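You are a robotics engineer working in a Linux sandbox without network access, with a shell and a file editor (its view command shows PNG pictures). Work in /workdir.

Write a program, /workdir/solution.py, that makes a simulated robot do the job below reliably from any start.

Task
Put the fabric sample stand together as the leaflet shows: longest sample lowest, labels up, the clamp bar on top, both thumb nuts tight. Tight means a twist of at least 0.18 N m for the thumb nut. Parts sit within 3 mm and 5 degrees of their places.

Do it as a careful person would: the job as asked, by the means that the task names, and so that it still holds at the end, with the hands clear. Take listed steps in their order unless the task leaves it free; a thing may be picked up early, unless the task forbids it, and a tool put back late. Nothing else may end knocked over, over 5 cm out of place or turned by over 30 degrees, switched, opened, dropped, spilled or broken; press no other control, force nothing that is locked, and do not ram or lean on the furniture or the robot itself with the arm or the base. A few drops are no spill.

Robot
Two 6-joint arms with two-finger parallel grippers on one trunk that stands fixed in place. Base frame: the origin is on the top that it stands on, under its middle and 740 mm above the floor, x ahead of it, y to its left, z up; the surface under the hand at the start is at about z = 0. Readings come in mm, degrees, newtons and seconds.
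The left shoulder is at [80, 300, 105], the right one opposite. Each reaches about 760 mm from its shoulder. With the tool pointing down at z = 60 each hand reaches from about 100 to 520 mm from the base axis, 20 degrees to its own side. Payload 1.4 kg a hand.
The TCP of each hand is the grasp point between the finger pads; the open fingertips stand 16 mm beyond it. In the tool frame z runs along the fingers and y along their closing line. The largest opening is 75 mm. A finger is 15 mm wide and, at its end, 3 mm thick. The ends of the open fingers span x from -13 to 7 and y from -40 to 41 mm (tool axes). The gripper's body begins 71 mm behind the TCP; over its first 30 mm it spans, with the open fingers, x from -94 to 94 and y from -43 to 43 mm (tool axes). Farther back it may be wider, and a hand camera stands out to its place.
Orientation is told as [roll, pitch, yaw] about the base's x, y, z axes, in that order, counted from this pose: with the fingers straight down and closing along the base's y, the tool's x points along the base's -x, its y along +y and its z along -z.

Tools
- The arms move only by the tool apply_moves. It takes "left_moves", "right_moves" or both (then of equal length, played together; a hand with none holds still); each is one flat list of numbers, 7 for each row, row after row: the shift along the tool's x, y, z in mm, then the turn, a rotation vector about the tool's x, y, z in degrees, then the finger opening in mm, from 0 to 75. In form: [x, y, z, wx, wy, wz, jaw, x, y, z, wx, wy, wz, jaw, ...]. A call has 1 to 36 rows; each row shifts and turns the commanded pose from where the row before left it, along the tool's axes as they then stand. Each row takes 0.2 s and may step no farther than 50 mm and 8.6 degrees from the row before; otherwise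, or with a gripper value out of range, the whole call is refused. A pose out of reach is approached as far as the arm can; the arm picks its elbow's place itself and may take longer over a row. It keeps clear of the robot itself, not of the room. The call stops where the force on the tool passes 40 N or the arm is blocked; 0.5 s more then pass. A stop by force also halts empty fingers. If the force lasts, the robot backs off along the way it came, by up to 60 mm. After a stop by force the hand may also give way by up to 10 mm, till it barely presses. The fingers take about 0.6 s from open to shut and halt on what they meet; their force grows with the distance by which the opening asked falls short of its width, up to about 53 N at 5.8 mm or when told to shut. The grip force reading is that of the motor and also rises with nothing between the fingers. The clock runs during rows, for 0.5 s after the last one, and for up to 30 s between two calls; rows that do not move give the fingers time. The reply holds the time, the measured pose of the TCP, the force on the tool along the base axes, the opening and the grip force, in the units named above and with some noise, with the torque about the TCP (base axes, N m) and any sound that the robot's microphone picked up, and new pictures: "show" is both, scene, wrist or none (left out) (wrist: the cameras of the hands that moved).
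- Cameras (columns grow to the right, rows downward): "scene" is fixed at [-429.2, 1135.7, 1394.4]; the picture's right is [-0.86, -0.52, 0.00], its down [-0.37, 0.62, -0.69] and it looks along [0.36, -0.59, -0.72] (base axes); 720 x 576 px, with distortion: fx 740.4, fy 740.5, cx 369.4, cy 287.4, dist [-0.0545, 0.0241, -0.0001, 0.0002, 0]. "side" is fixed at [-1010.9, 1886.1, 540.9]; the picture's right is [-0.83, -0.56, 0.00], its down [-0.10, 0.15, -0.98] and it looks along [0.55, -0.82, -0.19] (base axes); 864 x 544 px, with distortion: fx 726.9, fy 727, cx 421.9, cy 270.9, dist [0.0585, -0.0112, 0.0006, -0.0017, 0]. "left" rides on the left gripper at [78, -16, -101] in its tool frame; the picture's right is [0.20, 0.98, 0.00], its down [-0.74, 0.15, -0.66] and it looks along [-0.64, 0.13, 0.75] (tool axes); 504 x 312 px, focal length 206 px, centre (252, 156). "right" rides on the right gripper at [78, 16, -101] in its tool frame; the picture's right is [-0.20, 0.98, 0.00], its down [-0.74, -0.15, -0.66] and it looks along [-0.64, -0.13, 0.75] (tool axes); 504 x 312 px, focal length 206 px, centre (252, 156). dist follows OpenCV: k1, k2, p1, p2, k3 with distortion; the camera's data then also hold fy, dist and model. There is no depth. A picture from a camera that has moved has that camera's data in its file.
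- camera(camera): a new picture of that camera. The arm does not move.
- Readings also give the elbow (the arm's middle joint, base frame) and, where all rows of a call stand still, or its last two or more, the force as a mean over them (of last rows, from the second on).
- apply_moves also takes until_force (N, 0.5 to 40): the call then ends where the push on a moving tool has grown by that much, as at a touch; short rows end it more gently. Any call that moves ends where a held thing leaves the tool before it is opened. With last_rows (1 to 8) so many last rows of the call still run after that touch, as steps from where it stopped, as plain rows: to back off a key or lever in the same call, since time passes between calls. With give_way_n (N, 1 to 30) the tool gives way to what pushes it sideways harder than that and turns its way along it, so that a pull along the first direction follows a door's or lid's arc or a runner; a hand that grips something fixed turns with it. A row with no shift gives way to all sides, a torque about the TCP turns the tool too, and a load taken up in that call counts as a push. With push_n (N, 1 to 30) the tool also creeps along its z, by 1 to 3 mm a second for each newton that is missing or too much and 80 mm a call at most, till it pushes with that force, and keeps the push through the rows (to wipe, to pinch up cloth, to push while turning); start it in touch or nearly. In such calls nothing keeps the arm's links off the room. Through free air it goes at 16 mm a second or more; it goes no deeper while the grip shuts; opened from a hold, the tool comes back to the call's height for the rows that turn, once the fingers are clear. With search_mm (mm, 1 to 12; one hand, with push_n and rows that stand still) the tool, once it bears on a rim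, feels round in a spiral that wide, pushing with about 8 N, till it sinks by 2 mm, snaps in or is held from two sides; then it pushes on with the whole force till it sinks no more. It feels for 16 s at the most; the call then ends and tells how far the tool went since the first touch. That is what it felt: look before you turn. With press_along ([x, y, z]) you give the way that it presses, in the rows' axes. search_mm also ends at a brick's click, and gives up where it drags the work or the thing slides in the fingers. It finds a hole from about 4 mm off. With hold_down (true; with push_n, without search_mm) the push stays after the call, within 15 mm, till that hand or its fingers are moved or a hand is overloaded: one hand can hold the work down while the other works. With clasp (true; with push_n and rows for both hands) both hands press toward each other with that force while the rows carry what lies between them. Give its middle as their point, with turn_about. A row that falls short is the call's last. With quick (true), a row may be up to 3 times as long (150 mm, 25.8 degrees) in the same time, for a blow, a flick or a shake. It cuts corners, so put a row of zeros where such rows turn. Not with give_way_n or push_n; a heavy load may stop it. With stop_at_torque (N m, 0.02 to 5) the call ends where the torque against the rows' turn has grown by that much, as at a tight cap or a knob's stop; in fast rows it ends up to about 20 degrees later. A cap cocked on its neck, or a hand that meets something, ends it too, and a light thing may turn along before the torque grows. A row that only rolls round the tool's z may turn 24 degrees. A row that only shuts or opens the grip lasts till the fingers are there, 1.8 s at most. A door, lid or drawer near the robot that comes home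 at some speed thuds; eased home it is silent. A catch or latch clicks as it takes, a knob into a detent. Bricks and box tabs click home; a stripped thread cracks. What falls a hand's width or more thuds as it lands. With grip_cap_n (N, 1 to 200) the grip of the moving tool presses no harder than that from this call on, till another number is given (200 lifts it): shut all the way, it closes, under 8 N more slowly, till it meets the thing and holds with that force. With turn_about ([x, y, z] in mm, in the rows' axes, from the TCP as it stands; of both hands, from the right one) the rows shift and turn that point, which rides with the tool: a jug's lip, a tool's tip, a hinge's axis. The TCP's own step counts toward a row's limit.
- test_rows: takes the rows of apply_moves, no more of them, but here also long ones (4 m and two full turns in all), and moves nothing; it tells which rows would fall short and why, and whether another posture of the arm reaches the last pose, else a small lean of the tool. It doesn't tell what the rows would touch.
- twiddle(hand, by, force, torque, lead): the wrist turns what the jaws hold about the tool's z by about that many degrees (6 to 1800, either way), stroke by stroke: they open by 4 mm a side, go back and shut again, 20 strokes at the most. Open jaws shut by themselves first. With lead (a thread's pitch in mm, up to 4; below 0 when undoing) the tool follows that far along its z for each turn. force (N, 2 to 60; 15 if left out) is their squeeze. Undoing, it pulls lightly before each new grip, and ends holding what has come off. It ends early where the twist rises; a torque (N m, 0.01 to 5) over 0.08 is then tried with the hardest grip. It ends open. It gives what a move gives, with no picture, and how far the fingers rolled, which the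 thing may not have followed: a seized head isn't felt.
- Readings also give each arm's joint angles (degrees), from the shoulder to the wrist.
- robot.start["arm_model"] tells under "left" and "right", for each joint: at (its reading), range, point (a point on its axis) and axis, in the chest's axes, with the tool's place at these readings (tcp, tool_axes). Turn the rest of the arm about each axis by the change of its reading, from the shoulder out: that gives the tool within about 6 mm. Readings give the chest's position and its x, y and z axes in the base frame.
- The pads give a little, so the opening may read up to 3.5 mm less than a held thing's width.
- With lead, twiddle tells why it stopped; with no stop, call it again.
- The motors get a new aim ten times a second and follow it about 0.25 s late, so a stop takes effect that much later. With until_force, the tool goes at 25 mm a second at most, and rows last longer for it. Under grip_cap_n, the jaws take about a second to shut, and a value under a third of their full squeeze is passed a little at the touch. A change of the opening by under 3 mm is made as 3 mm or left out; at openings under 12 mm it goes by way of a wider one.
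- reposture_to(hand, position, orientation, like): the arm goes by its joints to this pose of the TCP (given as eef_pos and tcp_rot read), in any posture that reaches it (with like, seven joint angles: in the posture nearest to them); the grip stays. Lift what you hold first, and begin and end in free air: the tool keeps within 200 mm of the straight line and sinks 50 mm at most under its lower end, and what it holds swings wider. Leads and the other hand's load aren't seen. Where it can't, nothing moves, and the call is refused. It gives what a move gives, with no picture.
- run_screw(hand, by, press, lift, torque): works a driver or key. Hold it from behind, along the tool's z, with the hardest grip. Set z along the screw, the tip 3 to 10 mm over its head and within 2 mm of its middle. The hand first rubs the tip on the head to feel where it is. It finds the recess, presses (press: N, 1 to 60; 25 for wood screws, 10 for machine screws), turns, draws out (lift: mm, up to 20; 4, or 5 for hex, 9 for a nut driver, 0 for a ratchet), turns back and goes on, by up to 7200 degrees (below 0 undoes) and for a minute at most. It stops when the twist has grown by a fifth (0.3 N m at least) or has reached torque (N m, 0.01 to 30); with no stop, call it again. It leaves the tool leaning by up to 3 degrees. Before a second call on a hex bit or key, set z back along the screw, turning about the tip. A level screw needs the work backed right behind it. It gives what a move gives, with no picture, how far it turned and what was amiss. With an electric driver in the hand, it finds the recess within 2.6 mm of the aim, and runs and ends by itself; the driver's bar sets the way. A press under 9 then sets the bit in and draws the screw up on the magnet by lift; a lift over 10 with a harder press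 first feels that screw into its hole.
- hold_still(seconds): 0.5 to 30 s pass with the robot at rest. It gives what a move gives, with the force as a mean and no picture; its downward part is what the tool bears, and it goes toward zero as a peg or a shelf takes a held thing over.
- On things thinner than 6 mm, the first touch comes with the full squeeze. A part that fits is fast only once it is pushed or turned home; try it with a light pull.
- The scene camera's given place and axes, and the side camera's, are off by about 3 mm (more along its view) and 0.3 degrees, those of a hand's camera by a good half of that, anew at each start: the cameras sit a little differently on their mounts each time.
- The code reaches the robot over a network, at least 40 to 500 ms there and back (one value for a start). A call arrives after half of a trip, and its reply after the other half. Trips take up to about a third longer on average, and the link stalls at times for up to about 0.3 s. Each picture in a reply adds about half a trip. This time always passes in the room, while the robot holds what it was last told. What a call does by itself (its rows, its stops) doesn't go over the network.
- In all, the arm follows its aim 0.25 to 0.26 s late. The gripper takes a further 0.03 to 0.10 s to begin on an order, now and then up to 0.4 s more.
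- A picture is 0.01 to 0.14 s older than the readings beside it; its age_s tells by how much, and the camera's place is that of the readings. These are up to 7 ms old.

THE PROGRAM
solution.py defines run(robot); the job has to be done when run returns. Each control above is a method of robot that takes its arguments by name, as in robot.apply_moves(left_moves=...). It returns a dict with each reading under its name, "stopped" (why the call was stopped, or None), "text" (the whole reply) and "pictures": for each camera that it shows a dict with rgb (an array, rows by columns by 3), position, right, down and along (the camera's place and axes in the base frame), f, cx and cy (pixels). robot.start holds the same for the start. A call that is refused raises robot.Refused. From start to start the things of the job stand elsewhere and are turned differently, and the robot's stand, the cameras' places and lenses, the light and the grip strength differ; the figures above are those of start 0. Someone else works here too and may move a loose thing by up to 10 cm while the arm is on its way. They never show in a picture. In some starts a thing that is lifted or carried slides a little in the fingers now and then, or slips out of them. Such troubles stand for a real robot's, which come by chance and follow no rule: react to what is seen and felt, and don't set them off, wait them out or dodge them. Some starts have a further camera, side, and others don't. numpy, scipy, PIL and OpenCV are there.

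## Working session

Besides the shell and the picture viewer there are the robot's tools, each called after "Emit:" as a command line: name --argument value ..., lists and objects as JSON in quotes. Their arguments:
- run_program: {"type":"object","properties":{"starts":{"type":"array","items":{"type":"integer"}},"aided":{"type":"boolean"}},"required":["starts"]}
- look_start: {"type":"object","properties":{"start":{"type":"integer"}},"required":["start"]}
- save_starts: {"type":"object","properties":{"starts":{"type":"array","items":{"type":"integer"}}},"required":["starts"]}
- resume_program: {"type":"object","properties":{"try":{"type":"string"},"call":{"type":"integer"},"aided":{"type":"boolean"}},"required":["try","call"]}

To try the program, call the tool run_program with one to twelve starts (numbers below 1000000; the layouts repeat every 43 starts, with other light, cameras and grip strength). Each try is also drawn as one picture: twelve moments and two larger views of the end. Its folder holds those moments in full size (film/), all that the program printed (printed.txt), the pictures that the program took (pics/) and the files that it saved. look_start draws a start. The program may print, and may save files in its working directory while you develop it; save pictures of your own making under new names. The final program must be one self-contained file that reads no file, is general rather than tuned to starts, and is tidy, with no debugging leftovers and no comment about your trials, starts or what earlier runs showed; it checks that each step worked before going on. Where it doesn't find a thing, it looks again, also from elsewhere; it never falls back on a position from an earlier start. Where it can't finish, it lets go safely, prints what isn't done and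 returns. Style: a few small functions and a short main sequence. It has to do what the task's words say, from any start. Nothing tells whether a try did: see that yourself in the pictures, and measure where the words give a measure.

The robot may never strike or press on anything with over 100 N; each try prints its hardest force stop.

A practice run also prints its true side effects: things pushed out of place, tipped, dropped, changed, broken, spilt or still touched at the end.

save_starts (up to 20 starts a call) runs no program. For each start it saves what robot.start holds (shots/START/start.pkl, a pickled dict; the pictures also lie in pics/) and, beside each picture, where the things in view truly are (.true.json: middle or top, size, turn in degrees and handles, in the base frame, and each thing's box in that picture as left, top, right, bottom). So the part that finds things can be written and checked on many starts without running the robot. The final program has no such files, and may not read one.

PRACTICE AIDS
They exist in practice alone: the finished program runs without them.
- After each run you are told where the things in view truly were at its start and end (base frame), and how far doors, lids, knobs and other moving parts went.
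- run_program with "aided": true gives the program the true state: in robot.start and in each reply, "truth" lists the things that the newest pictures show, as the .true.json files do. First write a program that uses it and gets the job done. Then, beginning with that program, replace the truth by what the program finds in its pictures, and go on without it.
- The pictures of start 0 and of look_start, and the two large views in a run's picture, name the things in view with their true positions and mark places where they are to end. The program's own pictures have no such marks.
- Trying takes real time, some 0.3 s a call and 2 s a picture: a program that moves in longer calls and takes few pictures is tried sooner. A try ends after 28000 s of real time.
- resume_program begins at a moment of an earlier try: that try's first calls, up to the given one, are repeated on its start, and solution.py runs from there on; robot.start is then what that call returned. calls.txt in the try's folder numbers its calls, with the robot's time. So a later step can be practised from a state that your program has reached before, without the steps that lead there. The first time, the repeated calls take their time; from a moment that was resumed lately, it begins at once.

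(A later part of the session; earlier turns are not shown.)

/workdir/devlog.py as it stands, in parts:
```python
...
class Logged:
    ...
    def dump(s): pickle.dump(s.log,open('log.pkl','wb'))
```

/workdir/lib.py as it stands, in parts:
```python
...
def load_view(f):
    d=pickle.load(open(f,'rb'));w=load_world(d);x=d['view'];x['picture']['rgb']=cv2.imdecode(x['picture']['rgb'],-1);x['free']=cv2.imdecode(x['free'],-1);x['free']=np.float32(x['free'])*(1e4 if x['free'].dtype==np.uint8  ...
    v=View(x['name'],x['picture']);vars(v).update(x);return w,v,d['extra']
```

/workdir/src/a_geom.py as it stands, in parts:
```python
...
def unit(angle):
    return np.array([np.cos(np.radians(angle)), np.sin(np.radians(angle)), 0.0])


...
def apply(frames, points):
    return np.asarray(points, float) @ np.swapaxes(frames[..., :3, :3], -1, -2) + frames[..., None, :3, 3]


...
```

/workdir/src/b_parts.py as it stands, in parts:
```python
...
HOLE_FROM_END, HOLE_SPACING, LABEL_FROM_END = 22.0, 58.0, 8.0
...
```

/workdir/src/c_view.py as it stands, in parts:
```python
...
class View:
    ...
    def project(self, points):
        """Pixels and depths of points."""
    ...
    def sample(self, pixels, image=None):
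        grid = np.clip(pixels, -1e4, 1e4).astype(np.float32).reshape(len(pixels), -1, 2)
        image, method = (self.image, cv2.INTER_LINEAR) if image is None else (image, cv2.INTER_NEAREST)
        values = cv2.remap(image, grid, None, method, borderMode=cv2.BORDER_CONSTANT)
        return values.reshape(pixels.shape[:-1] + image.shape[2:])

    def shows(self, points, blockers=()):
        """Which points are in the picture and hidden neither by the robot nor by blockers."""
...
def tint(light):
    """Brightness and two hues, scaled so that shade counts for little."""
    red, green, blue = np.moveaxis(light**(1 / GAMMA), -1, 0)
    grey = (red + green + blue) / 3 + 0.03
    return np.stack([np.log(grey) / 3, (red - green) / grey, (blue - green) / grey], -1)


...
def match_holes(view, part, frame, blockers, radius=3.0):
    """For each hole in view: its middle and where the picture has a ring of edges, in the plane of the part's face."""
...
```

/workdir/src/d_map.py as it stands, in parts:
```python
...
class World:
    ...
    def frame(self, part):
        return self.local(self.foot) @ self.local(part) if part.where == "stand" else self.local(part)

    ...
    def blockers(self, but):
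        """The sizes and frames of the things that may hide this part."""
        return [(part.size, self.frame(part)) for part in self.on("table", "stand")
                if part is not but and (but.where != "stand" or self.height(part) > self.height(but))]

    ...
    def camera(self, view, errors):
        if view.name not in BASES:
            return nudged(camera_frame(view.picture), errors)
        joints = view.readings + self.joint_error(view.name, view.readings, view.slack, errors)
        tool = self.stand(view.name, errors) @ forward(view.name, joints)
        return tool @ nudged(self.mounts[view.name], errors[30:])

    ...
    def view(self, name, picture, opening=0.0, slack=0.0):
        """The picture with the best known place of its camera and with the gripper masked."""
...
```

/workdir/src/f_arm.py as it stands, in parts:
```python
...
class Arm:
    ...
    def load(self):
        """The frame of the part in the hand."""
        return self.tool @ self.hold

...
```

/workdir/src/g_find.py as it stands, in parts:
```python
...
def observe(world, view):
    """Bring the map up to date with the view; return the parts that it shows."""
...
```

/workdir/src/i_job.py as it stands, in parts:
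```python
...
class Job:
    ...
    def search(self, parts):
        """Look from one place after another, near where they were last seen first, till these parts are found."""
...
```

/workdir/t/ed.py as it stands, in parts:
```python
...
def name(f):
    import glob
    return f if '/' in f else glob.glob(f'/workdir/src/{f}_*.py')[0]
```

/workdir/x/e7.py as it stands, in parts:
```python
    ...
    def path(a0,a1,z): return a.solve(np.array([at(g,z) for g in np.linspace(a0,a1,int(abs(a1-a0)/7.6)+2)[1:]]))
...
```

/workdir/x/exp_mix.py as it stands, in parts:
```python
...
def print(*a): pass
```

```bash
cd /workdir; cat src/f_arm.py src/d_map.py; cat x/dev.py x/exp_mix.py
```

```text
# ---------------------------------------------------------------- the arms

DEAD_BAND = np.array([0.25, 0.9, 0.65, 0.8, 0.75, 0.75])
SOFTNESS = np.array([0.041, 0.041, 0.041, 0.16, 0.16, 0.16])


class Arm:
    """One arm, driven in joint space with a lead that makes up for the friction in its joints."""

    def __init__(self, robot, world, side):
        self.robot, self.world, self.side = robot, world, side
        self.reply = robot.start
        self.restart()
        self.way, self.slack, self.trim = np.zeros((3, 6))
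        self.jaw, self.margin = 75.0, 0
        self.part = self.hold = self.view = None

    def sensed(self, name):
        return self.reply[f"{self.side}_{name}"]

    @property
    def readings(self):
        return inverse(self.side, read_pose(self.reply, self.side))

    @property
    def joints(self):
        """Where the links truly stand."""
        return self.readings + self.world.joint_error(self.side, self.readings, self.slack)

    @property
    def tool(self):
        return self.world.stand(self.side) @ forward(self.side, self.joints)

    @property
    def load(self):
        """The frame of the part in the hand."""
        return self.tool @ self.hold

    def solve(self, poses):
        return inverse(self.side, inv(self.world.stand(self.side)) @ poses)

    def spaced(self, aims, step):
        """Joint values that lead from the command through the aims in rows that the robot accepts."""
        path = [self.aim]
        for aim in aims:
            for count in range(1, 200):
                joints = np.linspace(path[-1], aim, count + 1)
                poses = forward(self.side, joints)
                rows = inv(poses[:-1]) @ poses[1:]
                if norm(rows[:, :3, 3], axis=1).max() <= step and norm(rotvec(rows[:, :3, :3]), axis=1).max() <= 8.4:
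                    break
            path += list(joints[1:])
        return np.array(path[1:])

    def kept_clear(self, aims):
        """The aims, pushed aside where the robot would refuse them as too near to its own body."""
        body, hand = trunk() + limbs(self.side, self.world.postures), hand_balls(max(self.jaw, self.sensed("width")))
        pushes = np.array([pose(2 * unit(angle)) for angle in range(0, 360, 45)])
        for _ in range(4 + self.margin):
            near = np.flatnonzero(clearance(arm_balls(self.side, aims, hand), body) < self.margin)
            if len(near):
                options = inverse(self.side, pushes[:, None] @ forward(self.side, aims[near]))
                best = clearance(arm_balls(self.side, options, hand), body).argmax(0)
                aims[near] = options[best, range(len(near))]
        return aims

    def row_to(self, aim):
        """The row that takes the command to these joints, rounded as the robot rounds it."""
        change = inv(self.command) @ forward(self.side, aim)
        shift, turn = change[:3, 3].round(1), rotvec(change[:3, :3]).round(2)
        self.aim, self.command = aim, self.command @ pose(shift, rot(turn))
        return [*shift.tolist(), *turn.tolist(), float(self.jaw)]

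    def restart(self):
        self.aim, self.command = self.readings, read_pose(self.reply, self.side)

    def play(self, aims, step=45.0, rest=1):
        """Send the command through these joint values."""
        aims = self.spaced(np.clip([*aims, *[aims[-1]] * rest], -JOINT_ENDS, JOINT_ENDS), step)
        aims = self.spaced(self.kept_clear(aims), step + 3)
        for stretch in np.array_split(aims, -(-len(aims) // 36)):
            rows = [number for aim in stretch for number in self.row_to(aim)]
            self.reply = self.robot.apply_moves(**{self.side + "_moves": rows})
            self.world.postures[self.side] = self.readings
            if self.reply["stopped"] or "out of reach" in self.reply["text"]:
                self.restart()
                self.margin += 6 * ("would meet" in self.reply["text"])
                raise Trouble(f"the {self.side} arm was stopped: {self.reply['stopped'] or 'out of reach'}")

    def sync(self):
        """Make sure of the commanded pose; the hand has to be in free air."""
        self.restart()
        self.margin = 0
        self.reply = self.robot.reposture_to(hand=self.side, position=self.sensed("eef_pos"),
                                             orientation=self.sensed("tcp_rot"))

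    def move(self, path, **options):
        """Bring the links through these angles."""
        aims, passed = [], [self.readings]
        for before, after in zip([self.joints, *path], path):
            self.way = np.where(abs(after - before) * LEVERS > 0.3, np.sign(after - before), self.way)
            passed.append(after - self.world.joint_error(self.side, after, self.way))
            aims.append(passed[-1] + self.way * DEAD_BAND + self.trim)
        self.play(aims, **options)
        self.track(passed[:-1])

    def track(self, passed):
        """Follow the play in the gears along the readings passed."""
        for change in np.diff([*passed, self.readings], axis=0):
            self.slack = np.clip(self.slack + change / BACKLASH.max(), -1, 1)

    def travel(self, goal):
        """Go to these joint values by a free route."""
        carried = hand_balls(self.jaw if self.part is None else self.part.width)
        if self.part:
            carried = np.r_[carried, placed(self.hold, part_balls(self.part))]
        path = route(self.world, self.side, self.joints, goal, carried)
        if path is None:
            raise Trouble(f"the {self.side} arm has no free way")
        self.trim[:] = 0
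        self.move(path, rest=3)

    def above(self, target, height):
        return lifted(self.side, self.solve(target), height)

    def rise(self, height):
        self.move([lifted(self.side, self.joints, height * share) for share in (0.3, 0.6, 1)], step=15)

    def line(self, target, spacing=25.0, **options):
        """Move the tool straight to the target."""
        start = self.tool
        twist = twist_between(start, target)
        count = int(max(norm(twist[:3]) / spacing, norm(twist[3:]) / 8)) + 1
        self.move(self.solve(np.array([nudged(start, twist * (k + 1) / count) for k in range(count)])), **options)

    def hover(self, target, rise=10.0):
        """Come to the target from above, each joint always from the same side, and learn from what is missed."""
        goal, above = self.solve(target), self.above(target, rise)
        way = np.where(abs(goal - above) * LEVERS > 4, np.sign(goal - above), 1)
        back = above - way * np.maximum(0, 4 / LEVERS - way * (goal - above))
        self.move([above, back, back, (back + goal) / 2, goal])
        self.trim += (0.5 - 0.2 * SHOULDER) * np.clip(goal - self.joints, -1.5, 1.5)

    def dip(self, depth):
        """Lower the tool by the shoulder alone, which leaves its place over the stand as it is."""
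        start = self.readings
        lever = norm(self.tool[:2, 3] - BASES[self.side]) - SHOULDER_OUT
        self.play([start + self.trim + SHOULDER * (np.degrees(depth / lever) + DEAD_BAND)], step=5)
        self.track([start])

    def pressing(self, target, force):
        """Joints that make the tool press down with this force where it is held at the target."""
        joints = self.solve(target)
        return joints - force * SOFTNESS * sensitivity(lambda joints: forward(self.side, joints), joints)[2]

    def grip(self, jaw):
        self.jaw = jaw
        self.play([self.aim], rest=2)

    def grips(self, part):
        return abs(self.sensed("width") - part.width + 1.2) < 2.5

    def look(self):
        picture = self.robot.camera(camera=self.side)["pictures"][self.side]
        self.view = self.world.view(self.side, picture, self.sensed("width"), self.slack)
        return self.view
# ---------------------------------------------------------------- the map

JOINT_ERROR = np.array([0.6, 0.7, 1.0, 2.5, 2.0, 3.0])
JOINT_DRIFT = np.array([0.08, 0.08, 0.12, 0.12, 0.12, 0.12])
BACKLASH = np.array([0.135, 0.04, 0.02, 0.03, 0.12, 0.13])
STAND_ERROR = np.array([3.0, 3.0, 4.0, 0.4, 0.7, 0.2])
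BACKLASH_ERROR = np.array([0.05, 0.02, 0.02, 0.03, 0.06, 0.06])
MOUNT_ERROR = np.array([2.0, 2.0, 2.0, 0.3, 0.3, 0.3])
SCENE_ERROR = np.array([4.0, 4.0, 4.0, 0.3, 0.3, 0.3])
SCALE_ERROR = np.full(6, 0.6)
REST_JOINTS = np.array([0.0, 25.0, 73.5, 81.5, 0.0, 0.0])
GRIP_ERROR = np.array([1.3, 0.8, 1.0, 0.7, 0.7, 1.5])
SLIP_ERROR = np.array([4.0, 0.5, 2.0, 1.0, 4.0, 1.0])
FIND_ERROR = np.array([8.0, 8.0, 12.0, 3.0, 3.0, 4.0])
FALL_ERROR = np.array([12.0, 12.0, 12.0, 8.0, 8.0, 6.0])


class World:
    """A Kalman filter over the places of the parts and the errors of arms and cameras."""

    def __init__(self, start):
        self.parts = kit()
        self.foot = self.parts[0]
        self.mounts = {side: inv(read_pose(start, side)) @ camera_frame(start["pictures"][side]) for side in BASES}
        self.postures = {side: inverse(side, read_pose(start, side)) for side in BASES}
        self.last_joints, self.parked = dict(self.postures), dict.fromkeys(BASES, FOLDED)
        self.bench = self.leaflet = None
        arm_error = np.r_[JOINT_ERROR, JOINT_DRIFT, SCALE_ERROR, BACKLASH_ERROR, STAND_ERROR, MOUNT_ERROR]
        spreads = [arm_error, arm_error, SCENE_ERROR] + [np.full(6, 0.01)] * len(self.parts)
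        ends = np.cumsum([len(spread) for spread in spreads])
        slots = [slice(end - len(spread), end) for end, spread in zip(ends, spreads)]
        self.slots = dict(zip(("left", "right", "scene"), slots))
        for part, slot in zip(self.parts, slots[3:]):
            part.slot, part.origin = slot, pose()
        self.state, self.covariance = np.zeros(ends[-1]), np.diag(np.concatenate(spreads)**2)

    def local(self, part):
        """The part's frame in the foot's if it is on the stand, else in the robot's."""
        return nudged(part.origin, self.state[part.slot])

    def frame(self, part):
        return self.local(self.foot) @ self.local(part) if part.where == "stand" else self.local(part)

    def height(self, part):
        return self.local(part)[2, 3]

    def place(self, part, frame, where="table", spread=15.0):
        """Forget what was known of the part's place and start afresh; only a fallen part may lie raised or askew."""
        if where == "stand":
            frame, part.fallen = inv(self.frame(self.foot)) @ frame, False
        level = planar(*frame[:2, 3], heading(frame[:3, 0]), frame[2, 3] * (where == "stand"))
        part.where, part.origin = where, frame if part.fallen else level
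        self.state[part.slot] = self.covariance[part.slot] = self.covariance[:, part.slot] = 0
        loose = [20, 8, 8] if part.fallen else [0.01] * 3
        self.covariance[part.slot, part.slot] = np.diag([spread, spread, *loose, min(spread / 2, 10)])**2

    def on(self, *places):
        return [part for part in self.parts if part.where in places]

    @property
    def top(self):
        """The uppermost flat part of the stand."""
        return [self.foot, *(part for part in self.on("stand") if part.kind != "nut")][-1]

    def blockers(self, but):
        """The sizes and frames of the things that may hide this part."""
        return [(part.size, self.frame(part)) for part in self.on("table", "stand")
                if part is not but and (but.where != "stand" or self.height(part) > self.height(but))]

    def joint_error(self, side, readings, slack, errors=None):
        """How far the links stand from their motors; slack runs from -1 to 1 through the gears' play."""
        offset, drift, scale, backlash = (self.state[self.slots[side]] if errors is None else errors)[:24].reshape(4, 6)
        return offset + drift + scale * (readings - REST_JOINTS) / 100 - (BACKLASH + backlash) * slack

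    def stand(self, side, errors=None):
        """The shift and tilt of an arm's base; the readings are zeroed so that they hold at rest."""
        errors, base = self.state[self.slots[side]] if errors is None else errors, pose((*BASES[side], 0))
        read, true = forward(side, [REST_JOINTS, REST_JOINTS + errors[:6]])[:, :3, 3]
        return pose(read - true) @ nudged(base, errors[24:30]) @ inv(base)

    def camera(self, view, errors):
        if view.name not in BASES:
            return nudged(camera_frame(view.picture), errors)
        joints = view.readings + self.joint_error(view.name, view.readings, view.slack, errors)
        tool = self.stand(view.name, errors) @ forward(view.name, joints)
        return tool @ nudged(self.mounts[view.name], errors[30:])

    def aim_view(self, view):
        errors = self.state[self.slots[view.name]]
        view.camera = self.camera(view, errors)
        if view.name in BASES:
            view.tool = view.camera @ inv(nudged(self.mounts[view.name], errors[30:]))

    def age(self, side, joints):
        """Let the part of an arm's error that hangs on its posture fade with the way it has gone."""
        keep = np.exp(-0.05 - norm(joints - self.last_joints[side]) / 60)
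        drift = np.arange(6, 12) + self.slots[side].start
        self.state[drift] *= keep
        self.covariance[drift] *= keep
        self.covariance[:, drift] *= keep
        self.covariance[drift, drift] += (1 - keep**2) * JOINT_DRIFT**2
        self.last_joints[side] = joints

    def rows(self, view, part, points, pull):
        """How the pixels of these points of the part answer to the state."""
        rows = np.zeros((len(points), len(self.state)))
        rows[:, self.slots[view.name]] = -twist_rows(points, pull, view.camera[:3, 3]) @ view.by_errors
        rows[:, part.slot] = twist_rows(points, pull, self.frame(part)[:3, 3])
        if part.where == "stand":
            foot = self.frame(self.foot)
            rows[:, part.slot] = rows[:, part.slot] @ np.kron(np.eye(2), foot[:3, :3])
            rows[:, self.foot.slot] = twist_rows(points, pull, foot[:3, 3])
        return rows

    def spot_rows(self, view, part, spots):
        """How the pixels of these spots, given in the part's frame, answer to the state."""
        points = apply(self.frame(part), spots).repeat(2, axis=0)
        return self.rows(view, part, points, view.pull(points, np.tile(np.eye(2), (len(spots), 1))))

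    def doubt(self, view, part):
        """By how many pixels the part may stand off its expected place in the view."""
        rows = self.spot_rows(view, part, spots_in_view(view, part, self.frame(part)))
        return np.sqrt((rows @ self.covariance * rows).sum() / 4)

    def sight(self, view, part, frame):
        """Take in that the part shows at frame; if the map can't explain that, the part has been moved."""
        spots = spots_in_view(view, part, frame)
        for _ in range(3):
            rows = self.spot_rows(view, part, spots)
            misfit = (view.project(apply(frame, spots))[0] - view.project(apply(self.frame(part), spots))[0]).ravel()
            weights = inv(rows @ self.covariance @ rows.T + 3.0**2 * np.eye(8))
            if part.where == "table" and misfit @ weights @ misfit < 25:
                gain = self.covariance @ rows.T @ weights
                self.state += gain @ misfit
                self.covariance -= gain @ rows @ self.covariance
                break
            self.place(part, frame, spread=60.0)
        self.aim_view(view)

    def absorb(self, view, parts):
        """Fit the state to the edges of these parts in the view."""
        prior, information = self.state.copy(), inv(self.covariance)
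        widest = 2.5 * max(self.doubt(view, part) for part in parts)
        for radius in [wide for wide in (16, 12, 8) if wide < widest] + [6, 4, 3, 2, 2]:
            total, push = information.copy(), information @ (prior - self.state)
            for part in parts:
                points, pull, misfit, weight = measure(view, part, self.frame(part), self.blockers(part), radius)
                rows = self.rows(view, part, points, pull)
                far = np.maximum(1.0, norm(points - view.camera[:3, 3], axis=1) / 280)
                weighted = rows.T * weight / (max(1.0, radius / 2) * far)**2
                total, push = total + weighted @ rows, push + weighted @ misfit
            self.state += np.linalg.solve(total, push)
            self.aim_view(view)
        self.covariance = inv(total)

    def confirm(self, view, parts):
        """Fit the state to those of the parts that the view shows where the map has them, and return these."""
        while parts:
            before = self.state.copy(), self.covariance.copy()
            self.absorb(view, parts)
            kept = [part for part in parts if shown(view, part, self.frame(part), self.blockers(part))]
            if kept == parts:
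                break
            self.state, self.covariance = before
            self.aim_view(view)
            parts = kept
        return parts

    def in_view(self, view):
        """The parts on the table and on top of the stack that should show well, the best marked first."""
        parts = self.on("table") + [self.top] * (self.foot.where == "table")
        ranges = {part: norm(self.frame(part)[:3, 3] - view.camera[:3, 3]) for part in parts}
        near = [part for part in ranges if view.name == "scene" or ranges[part] < 520]
        return [part for part in sorted(near, key=lambda part: (part.kind != "sample", ranges[part]))
                if len(visible_edges(view, part, self.frame(part), self.blockers(part))[0]) > 12]

    def view(self, name, picture, opening=0.0, slack=0.0):
        """The picture with the best known place of its camera and with the gripper masked."""
        view = View(name, picture)
        if name in BASES:
            view.readings, view.slack = inverse(name, view.camera @ inv(self.mounts[name])), slack
            view.camera = self.mounts[name]
            finger = FINGER + [0, opening / 2, 0]
            for hull in (finger, finger * [1, -1, 1], PALM):
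                view.cover(hull)
            self.age(name, view.readings)
        view.by_errors = sensitivity(lambda errors: self.camera(view, errors), self.state[self.slots[name]])
        self.aim_view(view)
        return view


def spots_in_view(view, part, frame):
    """Four spots around the part's face, in its frame, spread over as much of it as the picture holds."""
    rim = part.outline()[0] + UP * part.size[2]
    seen = view.shows(apply(frame, rim))
    rim = rim[seen] if seen.sum() > 3 else rim
    return rim[(np.arange(1, 8, 2) * len(rim)) // 8]


def fit_frame(view, part, frame, pivot, spread, radii, blockers=(), holes=True):
    """The part's frame that suits its edges and holes in the view; spread tells how far off it may be about pivot."""
    axes, origin, moved = np.kron(np.eye(2), pivot[:3, :3]), pivot[:3, 3], np.zeros(6)
    information = axes @ np.diag(spread**-2.0) @ axes.T
    for radius in radii:
        points, pull, misfit, weight = measure(view, part, frame, blockers, radius, holes)
        rows = twist_rows(points, pull, origin)
        weighted = rows.T * weight / max(1.0, radius / 2)**2
        change = np.linalg.solve(information + weighted @ rows, weighted @ misfit - information @ moved)
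        frame, moved = nudged(pose(origin), change) @ pose(-origin) @ frame, moved + change
    return frame
# development hooks: logging around the skills
import sys;sys.path.insert(0,'/workdir')
import lib,pickle,time,traceback
from devlog import Logged
np.set_printoptions(precision=1,suppress=True,linewidth=200)
R=None;T0=time.time();JOB=[]
def true_of(part):
    for e in R.log[::-1][:3]:
        if 'truth' in e['reply']:
            return [(t['centre'],t['yaw'],t['tilt']) for t in e['reply']['truth'] if t['size'][1]==part.size[0] or part.kind=='nut' and 'nut' in t['name']]
    return ''
def hook(name,after=None,before=None,owner=None):
    f=getattr(owner,name) if owner else globals()[name]
    def g(*a,**k):
        if before: before(*a,**k)
        r=f(*a,**k)
        if after: after(r,*a,**k)
        return r
    setattr(owner,name,g) if owner else globals().__setitem__(name,g)
def xyz(F): return np.r_[F[:3,3],heading(F[:3,0])]
LAST={}
def seen(r,w,v):
    it=[(p,w.frame(p)) for p in w.on('table','stand')]+([LAST.pop('held')] if 'held' in LAST else [])
    cv2.imwrite(f'd{R.n:04d}.jpg',lib.draw(v,it,1 if v.name=='scene' else 2,True)[...,::-1])
    t=twist_between(LAST['cam'],v.camera)
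    R.say('  obs',v.name,f'dcam {norm(t[:3]):.1f} {norm(t[3:]):.1f}',' '.join(p.name[:4]+('' if p in r else '?') for p in w.parts if p in r or p in w.in_view(v)),'| lost',' '.join(p.name[:4] for p in w.on('lost')))
hook('observe',seen,lambda w,v:(LAST.update(cam=v.camera),lib.dump_view(w,v,f'o{R.n:04d}.pkl')))
_fit=fit_frame
def fit_frame(*a,**k):
    LAST['fit']=r=_fit(*a,**k);return r
def held(r,v,p,h,sp):
    F=LAST['fit'];LAST['held']=(p,F)
    R.say('  held' if r is not None else '  HELD-BAD','d',(np.kron(np.eye(2),fingertips(v.tool)[:3,:3].T)@twist_between(h,F)),np.round(support(v,p,F,[]),2),'holes',len(match_holes(v,p,F,[])),'tip',apply(inv(F)@v.tool,[[0,0,16]])[0],'load',xyz(F),true_of(p))
    if r is None: cv2.imwrite(f'd{R.n:04d}.jpg',lib.draw(v,[LAST.pop('held')],2,True)[...,::-1])
hook('held_frame',held,lambda v,p,h,sp:lib.dump_view(JOB[0].world,v,f'h{R.n:04d}.pkl',part=JOB[0].world.parts.index(p),expected=h))
hook('place',None,lambda w,p,F,where='table',spread=15.:spread==60 and p.where!='lost' and R.say('  REPLACE',p.name,twist_between(w.frame(p),F)),owner=World)
hook('plan_for',lambda r,w,p:R.say(f'PLAN t={time.time()-T0:.0f}',p.name,xyz(w.frame(p)),r and (r.action,r.side,round(float(r.cost),1),xyz(r.grasp@inv(TIP)),round(np.degrees(np.arccos(-r.grasp[2,2]))),xyz(r.target))))
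hook('tap',lambda r,a,top,aim:R.say('  tap',np.array(aim),r,'hov z',round(LAST['hz'],1),'rot',twist_between(top,a.load)[3:],'F',a.sensed('ft_force')))
hook('thread',lambda r,a,top,*k:R.say(' threaded',a.side,a.part.name,r if r is None else (r-top)[:3,3],'q',a.joints,'load',xyz(a.load),true_of(a.part)))
hook('approach',lambda r,a,p,g:R.say(' over',twist_between(r,a.tool),xyz(a.world.frame(p)),true_of(p)))
hook('grip',lambda r,a,j,**k:j or R.say('  grip',a.sensed('width'),a.sensed('finger_force'),'tip',apply(a.tool,[[0,0,16]])[0],'F',a.sensed('ft_force'),'M',a.sensed('moment')),lambda a,j,**k:j and R.say('  open M',a.sensed('moment'),a.sensed('ft_force'),a.sensed('width')),owner=Arm)
hook('let_go',None,lambda a,F,*k:R.say(' let go',xyz(a.load),xyz(F),true_of(a.part)))
hook('find_leaflet',lambda r,w,v:R.say('LEAFLET',r is not None and xyz(r),'foot',xyz(w.bench)))
hook('dip',None,lambda a,d:LAST.update(hz=d-11),owner=Arm)
hook('__init__',lambda r,j,rb:JOB.append(j),owner=Job)
LIMIT=2700
def keep(j,*a):
    if time.time()-T0>LIMIT or R.troubles>14: raise RuntimeError('dev limit')
    w=j.world;pickle.dump(dict(n=R.n,world={k:v for k,v in vars(w).items() if k not in('parts','foot')},parts=[vars(p) for p in w.parts],arm=j.arm and j.arm.side,
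      arms={s:{**{k:v for k,v in vars(a).items() if k not in('robot','world','part','reply','view')},'part':a.part and w.parts.index(a.part)} for s,a in j.arms.items()}),open(f'ck{R.n:04d}.pkl','wb'))
hook('attempt',None,keep,owner=Job)
_init=Trouble.__init__
def _t(s,*a): _init(s,*a);R.troubles+=1;R.say('TROUBLE',*a)
Trouble.__init__=_t
def restore(j,f):
    d=pickle.load(open(f,'rb'));w=j.world;vars(w).update(d['world'])
    for p,v in zip(w.parts,d['parts']): vars(p).update({k:x for k,x in v.items() if k not in('size','colour')})
    for s,v in d['arms'].items(): vars(j.arms[s]).update(v);j.arms[s].part=v['part'] and w.parts[v['part']]
    j.arm=d['arm'] and j.arms[d['arm']];R.n=d['n']
main=run
def run(robot):
    global R
    R=Logged(robot);R.troubles=0
    try: main(R)
    except Exception: R.say(traceback.format_exc());print(traceback.format_exc()[-600:])
    finally:
        R.say(f'END t={time.time()-T0:.0f} clock',R.log[-1]['reply'].get('clock'),[(s,JOB[0].world.state[JOB[0].world.slots[s]][:6]) for s in BASES]);R.dump()
hook('attitude',lambda r,v,m:R.say('  ATTITUDE',len(v),r and (r[0],(r[1]*10).round()),true_of(JOB[0].world.parts[-1])))
def _route(r,w,side,start,goal,car):
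    if r is None: return R.say('  ROUTE none',start,goal)
    J=np.concatenate([np.linspace(a,b,int(norm((b-a)*(LEVERS+2*ROLL))/10)+2) for a,b in zip([start,*r],r)])
    g=clearance(arm_balls(side,J,car),obstacles(w,side,postures=w.postures)+[table()])
    if g.min()<min(g[0],g[-1],14)-2 or g.min()<-3: R.say('  ROUTE tight',len(r),round(g.min()),'ends',g[[0,-1]])
hook('route',_route)
def _lean(F,w,views,p):
    T=true_of(p);m=None if F is None else p.middle(F)
    R.say('  LEANING',p.name[:5],p.where,'map',p.middle(w.frame(p)),round(np.degrees(np.arccos(min(1,w.frame(p)[2,2])))),'fit',m,F is not None and (round(wrap(heading(F[:3,0])-90)),round(np.degrees(np.arccos(F[2,2])))),T)
    pickle.dump(dict(world=lib.dump_world(w),part=w.parts.index(p),truth=T,views=[dict(name=v.name,camera=v.camera,free=cv2.imencode('.png',np.uint16(np.clip(v.free,0,1e4)))[1],picture={**v.picture,'rgb':cv2.imencode('.png',v.picture['rgb'])[1]}) for v in views]),open(f'l{R.n:04d}.pkl','wb'))
hook('leaning',_lean)
hook('tip_over',lambda r,a,*k:R.say(' turned',LAST['tp'].name[:5],true_of(LAST['tp'])),lambda a,*k:LAST.update(tp=a.part))
import os
START=int(os.getcwd().split('start')[-1]);RNG=np.random.default_rng(START)
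BUDGET={};FUSE=[None];LIMIT=2500;NUTS=START%3==0
def faked(arm,part):
    R.say('   fell',true_of(part));R.troubles-=1
    arm.reply=dict(arm.reply);arm.reply[arm.side+'_width']=0.
    raise Trouble('dropped '+part.name[:5])
_thread=thread
def thread(arm,top,doubt,taps):
    part=arm.part
    if not NUTS and BUDGET.setdefault(part.name,int(RNG.random()<0.75)):
        BUDGET[part.name]-=1
        off=[RNG.uniform(-8,8),RNG.choice([-1,1])*RNG.uniform(6,26),RNG.uniform(4,22)]
        arm.line(top@planar(*off[:2],RNG.uniform(-4,4),off[2])@inv(arm.hold),rest=2)
        R.say('DROP',part.name,xyz(arm.load),np.array(off))
        arm.jaw=70.;arm.play([arm.aim],rest=4);faked(arm,part)
    return _thread(arm,top,doubt,taps)
_take=take
def take(arm,part,grasp):
    FUSE[0]=int(RNG.integers(3,30)) if NUTS and BUDGET.setdefault(part.name,3) else None
    _take(arm,part,grasp)
_seize=seize
def seize(*a): FUSE[0]=None;_seize(*a)
_play=Arm.play
def play(arm,aims,step=45.0,rest=1):
    if arm.part and FUSE[0] is not None:
        rows=arm.spaced(np.clip([*aims,*[aims[-1]]*rest],-JOINT_ENDS,JOINT_ENDS),step)
        if len(rows)>FUSE[0]:
            k,FUSE[0]=FUSE[0],None;BUDGET[arm.part.name]-=1
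            _play(arm,rows[:max(k,1)],step,0)
            if arm.tool[2,3]>110 and RNG.random()<0.8:
                _play(arm,[arm.aim+[0,0,0,-RNG.uniform(0,30),RNG.uniform(-50,50),0]])
            R.say('DROP',arm.part.name,xyz(arm.load))
            arm.jaw=70.;_play(arm,[arm.aim],rest=3);faked(arm,arm.part)
        FUSE[0]-=len(rows)
    _play(arm,aims,step,rest)
Arm.play=play
def tighten(arm,nut):
    nut.tight=True;R.say('SKIP tighten',true_of(nut))
_assemble=Job.assemble
def assemble(j,part):
    if NUTS!=(part.kind=='nut'): return
    R.troubles=0
    _assemble(j,part)
    R.say('DONE',part.name,true_of(part))
Job.assemble=assemble
_print=print
def print(*a): pass
```

```bash
cd /workdir; cat t/eye2.py; ls runs | tail -60 | tr '\n' ' '; cat lib.py | head -80
```

```text
import sys,re;sys.path.insert(0,'/workdir')
from lib import *
def marks(view,part,frame,blockers):
    rings=[[radius*unit(a) for a in range(0,360,15)] for radius in (5.3,10.5)];M=[]
    for _,hole in match_holes(view,part,frame,blockers):
        e,f=tint(view.sample(view.project(hole+rings@frame[:3,:3].T)[0]));M.append(np.median(norm(e-np.median(f,0),axis=1)))
    return M
out=[]
for d in sorted(glob.glob('runs/042_*'))[int(sys.argv[1])::2]:
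    L=pickle.load(open(d+'/log.pkl','rb'));T={e.get('n'):e['reply'].get('truth') for e in L};part=None;k=0
    for line in open(d+'/dbg.txt'):
        m=re.match(r'\[(\d+)\] PLAN t=\d+ (\w+) sample.*\(.(mount|lay|flip|drag)',line)
        if m: part,k=m[2],2;continue
        m=re.match(r'\[(\d+)\] +obs (left|right)(.*)\|',line)
        if 'TROUBLE' in line: k=0
        if m and k:
            k-=1
            if not re.search(part[:4].ljust(4)+'(?!\?)',m[3]): continue
            n=int(m[1]);w,v,_=load_view(f'{d}/o{n:04d}.pkl');p=[p for p in w.parts if p.name.startswith(part)][0]
            t=[t for t in T[n] or [] if t['size'][1]==p.size[0] and 'sample' in t['name']]
            if not t: continue
            observe(w,v);M=marks(v,p,w.frame(p),w.blockers(p));F=w.frame(p)
            out.append((d[-3:],n,part,t[0]['tilt'],np.round(M,3).tolist(),int(norm(apply(F,p.holes)-v.camera[:3,3],axis=1).min())))
pickle.dump(out,open(f'/tmp/eye{sys.argv[1]}.pkl','wb'))
038_start487 038_start488 038_start489 038_start490 038_start491 038_start492 038_start493 038_start494 038_start495 038_start496 038_start502 038_start520 039_start540 039_start541 039_start542 039_start543 039_start544 039_start546 039_start547 039_start548 039_start549 039_start550 039_start551 039_start552 040_start559 040_start561 040_start563 040_start565 040_start567 040_start569 040_start571 040_start574 040_start577 040_start581 040_start588 040_start594 041_start559 041_start561 041_start563 041_start565 041_start567 041_start569 041_start571 041_start574 041_start577 041_start581 041_start588 041_start594 042_start500 042_start501 042_start503 042_start504 042_start505 042_start506 042_start507 042_start508 042_start509 042_start510 042_start511 042_start512 import glob,pickle,json,os,time
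for _f in sorted(glob.glob('/workdir/src/[a-y]_*.py')): exec(compile(open(_f).read(),_f,'exec'))
np.set_printoptions(precision=2,suppress=True,linewidth=170)
def truth(s):
    T={}
    for f in sorted(glob.glob(f'/workdir/shots/{s%43}/pics/*.true.json')):
        for th in json.load(open(f))['things']: T[(th['name'],tuple(th['centre']))]=th
    return list(T.values())
def true_frames(world,things):
    out={};nuts=[p for p in world.parts if p.kind=='nut']
    for t in things:
        if t['name']=='thumb nut': p=nuts.pop(0)
        elif t['name'] in('fabric sample','clamp bar','sample stand foot'): p=[p for p in world.parts if p.size[0]==t['size'][1]][0]
        else: continue
        out[p]=planar(*t['centre'][:2],t['yaw']+90)
    return out
def draw(view,items,k=2,mask=False):
    im=cv2.resize(view.picture['rgb'],None,fx=k,fy=k,interpolation=cv2.INTER_CUBIC)
    if mask:
        cs,_=cv2.findContours(cv2.resize(np.uint8(view.free>9e3),None,fx=k,fy=k),cv2.RETR_LIST,cv2.CHAIN_APPROX_NONE);cv2.drawContours(im,cs,-1,(255,0,255))
    for p,F in items:
        P=p.outline()[0]+[0,0,p.size[2]]
        if p.kind=='foot': P=np.r_[P,POSTS]
        elif p.kind!='nut': P=np.r_[P,p.holes]
        else: P=np.r_[P,p.outline()[0]]
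        uv,z=view.project(apply(F,P))
        for u in uv[z>20]:
            if abs(u).max()<3000: cv2.circle(im,tuple(np.int32((u*k+(k-1)/2)*16)),int(14),(0,255,0),-1,cv2.LINE_AA,4)
    return im
def sheet(ims,cols,name='/workdir/v/m.png'):
    H=max(i.shape[0] for i in ims);W=max(i.shape[1] for i in ims)
    ims=[cv2.copyMakeBorder(i,0,H-i.shape[0],0,W-i.shape[1],0) for i in ims]
    while len(ims)%cols: ims.append(ims[0]*0)
    cv2.imwrite(name,np.vstack([np.hstack(ims[i:i+cols]) for i in range(0,len(ims),cols)])[...,::-1])
def true_world(s):
    w=World(pickle.load(open(f'/workdir/shots/{s}/start.pkl','rb')));T=truth(s)
    for p,F in true_frames(w,T).items(): w.place(p,F,spread=1.0)
    l=[t for t in T if 'leaflet' in t['name']]
    w.leaflet=planar(*l[0]['centre'][:2],l[0]['yaw']+90)@pose((-93,0,0)) if l else planar(664,-192,-3)@pose((-93,0,0))
    w.bench=w.frame(w.foot);w.parked={s:parking(w,s) for s in BASES}
    return w
SURVEYS=sorted(glob.glob('/workdir/runs/024_start*'))
def replay(d,w=None):
    """yields (world, name, picture, opening, slack) for each picture of a logged run, keeping world.postures"""
    L=pickle.load(open(d+'/log.pkl','rb'))
    width={s:75. for s in BASES}
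    for e in L:
        r=e['reply']
        for s in BASES:
            if s+'_eef_pos' in r: w.postures[s]=inverse(s,read_pose(r,s));width[s]=r[s+'_width']
        if e['name']=='start': yield 'scene',r['pictures']['scene'],0,0
        if e['name']=='camera':
            n=e['kw']['camera'];yield n,r['pictures'][n],width.get(n,0),e.get('slack',0)
def world_for(d,true=True):
    s=int(d.split('start')[-1]);w=World(pickle.load(open(d+'/log.pkl','rb'))[0]['reply']);tw=true_world(s%43)
    if true:
        for p,q in zip(w.parts,tw.parts): w.place(p,tw.frame(q),spread=1.0)
        w.bench,w.leaflet=tw.bench,tw.leaflet
    return w,tw
def dump_world(w): return dict(world={k:v for k,v in vars(w).items() if k not in('parts','foot')},parts=[dict(vars(p)) for p in w.parts])
def load_world(d):
    w=World(pickle.load(open('/workdir/shots/0/start.pkl','rb')));vars(w).update(d['world'])
    for p,v in zip(w.parts,d['parts']): vars(p).update({k:x for k,x in v.items() if k not in('size','colour')})
    for p,v in zip(w.parts,d['parts']):
        if 'origin' not in v:
            s=w.state[p.slot];p.origin=pose(s[:3],rot(s[3:]*[1,1,0])@rot(s[3:]*UP));w.state[p.slot]=0
    return w
def dump_view(w,v,f,**extra):
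    pic={**v.picture,'rgb':cv2.imencode('.png',v.picture['rgb'])[1]}
    pickle.dump(dict(dump_world(w),view={**{k:x for k,x in vars(v).items() if k not in('image','picture','free')},'picture':pic,'free':cv2.imencode('.png',np.uint16(np.clip(v.free,0,1e4)))[1]},extra=extra),open(f,'wb'))
def load_view(f):
    d=pickle.load(open(f,'rb'));w=load_world(d);x=d['view'];x['picture']['rgb']=cv2.imdecode(x['picture']['rgb'],-1);x['free']=cv2.imdecode(x['free'],-1);x['free']=np.float32(x['free'])*(1e4 if x['free'].dtype==np.uint8 else 1)
    v=View(x['name'],x['picture']);vars(v).update(x);return w,v,d['extra']
```

```bash
cd /workdir; export OMP_NUM_THREADS=1 OPENBLAS_NUM_THREADS=1
cat > t/eye3.py <<'E'
import sys,re;sys.path.insert(0,'/workdir')
from lib import *
def marks(view,part,frame,blockers):
    rings=[[radius*unit(a) for a in range(0,360,15)] for radius in (5.3,10.5)];M=[]
    for _,hole in match_holes(view,part,frame,blockers):
        e,f=tint(view.sample(view.project(hole+rings@frame[:3,:3].T)[0]));M.append(np.median(norm(e-np.median(f,0),axis=1)))
    return M
def lab(view,part,frame,blockers):
    end=part.size[0]/2
    pts=apply(frame,[[x-end,y,8] for x in (LABEL_FROM_END,20) for y in range(-14,15,2)])
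    ok=view.shows(pts,blockers).reshape(2,-1).all(0)
    if ok.sum()<6: return None
    a,b=tint(view.sample(view.project(pts)[0])).reshape(2,-1,3)[:,ok]
    return round(float(np.percentile(norm(a-np.median(b,0),axis=1),70)),3),round(float(np.percentile(a[:,0]-np.median(b[:,0]),70)),3)
out=[]
for d in sorted(glob.glob('runs/%s_*'%sys.argv[2]))[int(sys.argv[1])::2]:
    L=pickle.load(open(d+'/log.pkl','rb'));T={e.get('n'):e['reply'].get('truth') for e in L};part=None;k=0
    for line in open(d+'/dbg.txt'):
        m=re.match(r'\[(\d+)\] PLAN t=\d+ (\w+) sample.*\(.(mount|lay|flip|drag)',line)
        if m: part,k=m[2],2;continue
        m=re.match(r'\[(\d+)\] +obs (left|right)(.*)\|',line)
        if 'TROUBLE' in line: k=0
        if m and k:
            k-=1
            if not re.search(part[:4].ljust(4)+'(?!\?)',m[3]): continue
            n=int(m[1]);w,v,_=load_view(f'{d}/o{n:04d}.pkl');p=[p for p in w.parts if p.name.startswith(part)][0]
            t=[t for t in T[n] or [] if t['size'][1]==p.size[0] and 'sample' in t['name']]
            observe(w,v);M=marks(v,p,w.frame(p),w.blockers(p));F=w.frame(p)
            out.append((d[-3:],n,part,t[0]['tilt'] if t else -1,np.round(M,3).tolist(),int(norm(apply(F,p.holes)-v.camera[:3,3],axis=1).min()),lab(v,p,F,w.blockers(p)),p.fallen,k))
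pickle.dump(out,open(f'/tmp/eye{sys.argv[2]}_{sys.argv[1]}.pkl','wb'))
E
(timeout 550 python3 t/eye3.py 0 042 & timeout 550 python3 t/eye3.py 1 042; wait) 2>&1 | tail -5
python3 - <<'E'
import pickle
o=pickle.load(open('/tmp/eye042_0.pkl','rb'))+pickle.load(open('/tmp/eye042_1.pkl','rb'))
print(len(o))
print('DOWN');[print(x) for x in o if x[3]>100]
up=[x for x in o if 0<=x[3]<80]
print('UP low eyelets');[print(x) for x in up if x[4] and max(x[4])<0.12]
print('UP labels',sorted((x[6][1],x[2][:2]) for x in up if x[6])[:25])
print('none',sum(not x[4] and not x[6] for x in up),len(up))
E
```

```text
/workdir/t/eye3.py:25: SyntaxWarning: invalid escape sequence '\?'
  if not re.search(part[:4].ljust(4)+'(?!\?)',m[3]): continue
/workdir/t/eye3.py:25: SyntaxWarning: invalid escape sequence '\?'
  if not re.search(part[:4].ljust(4)+'(?!\?)',m[3]): continue
423
DOWN
('500', 125, 'navy', 180, [0.02800000086426735, 0.03500000014901161], 208, None, True, 1)
('500', 138, 'navy', 180, [], 214, (0.019, 0.007), True, 1)
('500', 140, 'navy', 180, [], 176, (0.018, 0.003), True, 0)
('500', 635, 'beige', 180, [0.014000000432133675], 174, None, True, 1)
('500', 646, 'beige', 180, [0.013000000268220901], 189, None, True, 1)
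('500', 648, 'beige', 180, [0.010999999940395355], 140, None, True, 0)
('500', 661, 'beige', 180, [0.014000000432133675], 208, None, False, 1)
('500', 663, 'beige', 180, [0.007000000216066837, 0.010999999940395355], 159, None, False, 0)
('500', 684, 'beige', 180, [0.012000000104308128], 206, None, True, 1)
('500', 686, 'beige', 180, [0.009999999776482582, 0.008999999612569809], 158, None, True, 0)
('503', 72, 'navy', 163, [0.023000000044703484, 0.01899999938905239], 208, None, True, 1)
('503', 87, 'navy', 163, [0.02199999988079071, 0.02199999988079071], 238, None, True, 1)
('503', 89, 'navy', 163, [0.024000000208616257, 0.02800000086426735], 192, None, True, 0)
('503', 102, 'navy', 180, [0.020999999716877937], 198, None, False, 1)
('503', 104, 'navy', 180, [0.014999999664723873], 148, None, False, 0)
('505', 177, 'yellow', 153, [0.04100000113248825, 0.029999999329447746], 209, None, True, 1)
('505', 188, 'yellow', 153, [0.041999999433755875], 191, None, True, 1)
('505', 190, 'yellow', 180, [0.02199999988079071], 128, None, True, 0)
('505', 203, 'yellow', 180, [0.03200000151991844, 0.02199999988079071], 258, (0.01, -0.002), True, 1)
('505', 218, 'yellow', 180, [0.041999999433755875, 0.03799999877810478], 217, None, True, 1)
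('505', 220, 'yellow', 180, [0.04500000178813934, 0.03799999877810478], 171, None, True, 0)
('505', 233, 'yellow', 180, [0.04699999839067459], 204, None, False, 1)
('505', 235, 'yellow', 180, [0.014000000432133675, 0.03700000047683716], 158, None, False, 0)
('505', 362, 'beige', 180, [0.009999999776482582, 0.012000000104308128], 207, None, True, 1)
('505', 374, 'beige', 180, [0.012000000104308128, 0.013000000268220901], 220, (0.008, 0.002), True, 1)
('505', 376, 'beige', 180, [0.009999999776482582, 0.009999999776482582], 166, (0.011, 0.002), True, 0)
('505', 393, 'beige', 180, [0.010999999940395355, 0.010999999940395355], 227, (0.006, 0.003), True, 1)
('505', 410, 'beige', 180, [0.013000000268220901, 0.010999999940395355], 227, (0.007, 0.005), True, 1)
('505', 427, 'beige', 180, [0.008999999612569809, 0.013000000268220901], 227, (0.008, 0.005), True, 1)
('505', 429, 'beige', 180, [0.01600000075995922, 0.014999999664723873], 176, (0.01, 0.007), True, 0)
('505', 442, 'beige', 180, [0.012000000104308128, 0.007000000216066837], 227, (0.01, 0.001), False, 1)
('505', 451, 'beige', 180, [0.010999999940395355, 0.012000000104308128], 228, (0.01, 0.001), False, 1)
('505', 464, 'beige', 180, [0.010999999940395355, 0.00800000037997961], 204, None, True, 1)
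('505', 466, 'beige', 180, [0.013000000268220901, 0.020999999716877937], 155, (0.015, 0.002), True, 0)
('505', 479, 'beige', 180, [0.013000000268220901], 204, None, False, 1)
('505', 481, 'beige', 180, [0.00800000037997961, 0.009999999776482582], 158, None, False, 0)
('505', 567, 'grey', 180, [0.012000000104308128, 0.013000000268220901], 202, None, True, 1)
('505', 579, 'grey', 180, [0.014000000432133675, 0.012000000104308128], 216, (0.015, 0.013), True, 1)
('505', 581, 'grey', 180, [0.017999999225139618, 0.014000000432133675], 161, (0.014, 0.011), True, 0)
('505', 596, 'grey', 180, [0.010999999940395355, 0.019999999552965164], 211, (0.016, 0.011), True, 1)
('505', 598, 'grey', 180, [0.017000000923871994, 0.014000000432133675], 178, (0.015, -0.003), True, 0)
('509', 384, 'beige', 180, [0.00800000037997961, 0.007000000216066837], 198, None, True, 1)
('509', 397, 'beige', 180, [0.008999999612569809, 0.009999999776482582], 212, None, True, 1)
('509', 399, 'beige', 180, [0.004999999888241291, 0.009999999776482582], 158, None, True, 0)
('511', 321, 'yellow', 180, [0.05900000035762787], 180, None, True, 1)
('511', 334, 'yellow', 180, [0.03400000184774399], 160, None, True, 1)
('511', 336, 'yellow', 180, [0.03700000047683716], 111, None, True, 0)
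('511', 351, 'yellow', 180, [0.035999998450279236, 0.05999999865889549], 210, None, False, 1)
('511', 353, 'yellow', 180, [0.035999998450279236], 158, None, False, 0)
('511', 398, 'yellow', 171, [0.05400000140070915, 0.05700000002980232], 210, None, True, 1)
('511', 409, 'yellow', 171, [0.052000001072883606], 197, None, True, 1)
('511', 411, 'yellow', 171, [0.03500000014901161], 147, None, True, 0)
('511', 504, 'red', 140, [0.026000000536441803, 0.04100000113248825], 154, None, True, 0)
('511', 517, 'red', 140, [0.03500000014901161, 0.03400000184774399], 177, None, True, 1)
('511', 530, 'red', 140, [0.04100000113248825], 197, None, True, 1)
('511', 532, 'red', 140, [0.03400000184774399], 148, None, True, 0)
('511', 592, 'red', 180, [0.0430000014603138, 0.07199999690055847], 200, None, True, 1)
('511', 594, 'red', 180, [0.039000000804662704, 0.061000000685453415], 153, None, True, 0)
('511', 694, 'grey', 180, [0.00800000037997961, 0.010999999940395355], 203, (0.009, 0.002), True, 1)
('511', 708, 'grey', 180, [0.012000000104308128, 0.013000000268220901], 202, None, True, 1)
('511', 710, 'grey', 180, [0.010999999940395355], 147, (0.016, 0.012), True, 0)
('511', 725, 'grey', 180, [0.00800000037997961, 0.010999999940395355], 211, (0.006, 0.005), True, 1)
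('511', 727, 'grey', 180, [0.013000000268220901, 0.017999999225139618], 180, (0.072, 0.072), True, 0)
('511', 748, 'grey', 180, [0.010999999940395355, 0.013000000268220901], 211, (0.008, 0.005), True, 1)
('511', 750, 'grey', 180, [0.014000000432133675, 0.01600000075995922], 180, (0.035, 0.034), True, 0)
('506', 137, 'teal', 160, [0.01600000075995922, 0.03500000014901161], 180, None, True, 1)
('506', 152, 'teal', 160, [0.03700000047683716], 190, None, True, 1)
('506', 154, 'teal', 160, [0.019999999552965164], 138, None, True, 0)
('506', 382, 'red', 154, [0.035999998450279236, 0.06199999898672104], 175, None, True, 1)
('506', 384, 'red', 154, [0.054999999701976776, 0.050999999046325684], 139, None, True, 0)
('506', 397, 'red', 154, [0.05299999937415123], 180, None, True, 1)
('506', 399, 'red', 154, [0.029999999329447746], 132, None, True, 0)
('506', 505, 'beige', 157, [0.01600000075995922, 0.017000000923871994], 194, None, True, 1)
('506', 518, 'beige', 157, [0.012000000104308128, 0.012000000104308128], 222, (0.009, 0.003), True, 1)
('506', 520, 'beige', 157, [0.014999999664723873, 0.00800000037997961], 196, (0.024, 0.01), True, 0)
('506', 537, 'beige', 157, [0.009999999776482582, 0.010999999940395355], 198, None, True, 1)
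('506', 539, 'beige', 157, [0.009999999776482582, 0.014000000432133675], 144, None, True, 0)
('506', 554, 'beige', 180, [0.013000000268220901, 0.012000000104308128], 212, None, False, 1)
('506', 556, 'beige', 180, [0.007000000216066837, 0.012000000104308128], 158, None, False, 0)
('508', 95, 'teal', 180, [0.0430000014603138, 0.027000000700354576], 210, None, True, 1)
('508', 108, 'teal', 180, [0.026000000536441803, 0.03099999949336052], 209, None, True, 1)
('508', 110, 'teal', 180, [0.013000000268220901, 0.024000000208616257], 159, None, True, 0)
('512', 65, 'navy', 155, [0.014999999664723873, 0.019999999552965164], 215, None, True, 1)
('512', 76, 'navy', 155, [0.013000000268220901], 189, None, True, 1)
('512', 78, 'navy', 155, [0.010999999940395355], 137, None, True, 0)
('512', 513, 'beige', 180, [0.010999999940395355, 0.013000000268220901], 196, None, True, 1)
('512', 528, 'beige', 180, [0.017000000923871994, 0.014999999664723873], 224, None, True, 1)
('512', 541, 'beige', 180, [0.013000000268220901, 0.014999999664723873], 206, None, True, 1)
('512', 554, 'beige', 180, [0.014999999664723873, 0.014999999664723873], 191, None, True, 1)
('512', 567, 'beige', 180, [0.014000000432133675, 0.014000000432133675], 203, None, True, 1)
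('512', 581, 'beige', 180, [0.013000000268220901, 0.014999999664723873], 210, None, True, 1)
('512', 583, 'beige', 180, [0.013000000268220901], 160, (0.008, 0.007), True, 0)
('512', 598, 'beige', 180, [0.010999999940395355, 0.010999999940395355], 226, (0.011, 0.007), True, 1)
('512', 611, 'beige', 180, [0.010999999940395355, 0.014000000432133675], 221, (0.008, 0.006), True, 1)
('512', 613, 'beige', 180, [0.009999999776482582, 0.008999999612569809], 174, (0.011, 0.005), True, 0)
('512', 626, 'beige', 180, [0.014999999664723873, 0.014999999664723873], 226, (0.01, 0.001), False, 1)
('512', 628, 'beige', 180, [0.008999999612569809, 0.009999999776482582], 198, (0.014, 0.002), False, 0)
UP low eyelets
('500', 336, 'yellow', 54, [0.11699999868869781, 0.09600000083446503], 171, (0.777, 0.08), True, 0)
('511', 248, 'yellow', 40, [0.11100000143051147, 0.10499999672174454], 171, (0.772, 0.079), True, 0)
('511', 267, 'yellow', 53, [0.11500000208616257, 0.06800000369548798], 145, None, True, 0)
('511', 306, 'yellow', 49, [0.10700000077486038, 0.07699999958276749], 188, (0.771, 0.071), True, 0)
('511', 569, 'red', 0, [0.07599999755620956, 0.052000001072883606], 219, (0.662, 0.247), True, 0)
('506', 295, 'yellow', 51, [0.11599999666213989, 0.09300000220537186], 165, (0.755, 0.083), True, 0)
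UP labels [(-0.006, 'be'), (0.001, 'be'), (0.005, 'be'), (0.006, 'be'), (0.008, 'be'), (0.01, 'be'), (0.013, 'be'), (0.013, 'ye'), (0.014, 'be'), (0.016, 'be'), (0.017, 'be'), (0.017, 'be'), (0.019, 'be'), (0.028, 'be'), (0.03, 'be'), (0.033, 'be'), (0.034, 'be'), (0.037, 'be'), (0.039, 'be'), (0.048, 'be'), (0.051, 'be'), (0.053, 'be'), (0.053, 'be'), (0.059, 'be'), (0.06, 'ye')]
none 4 326
```

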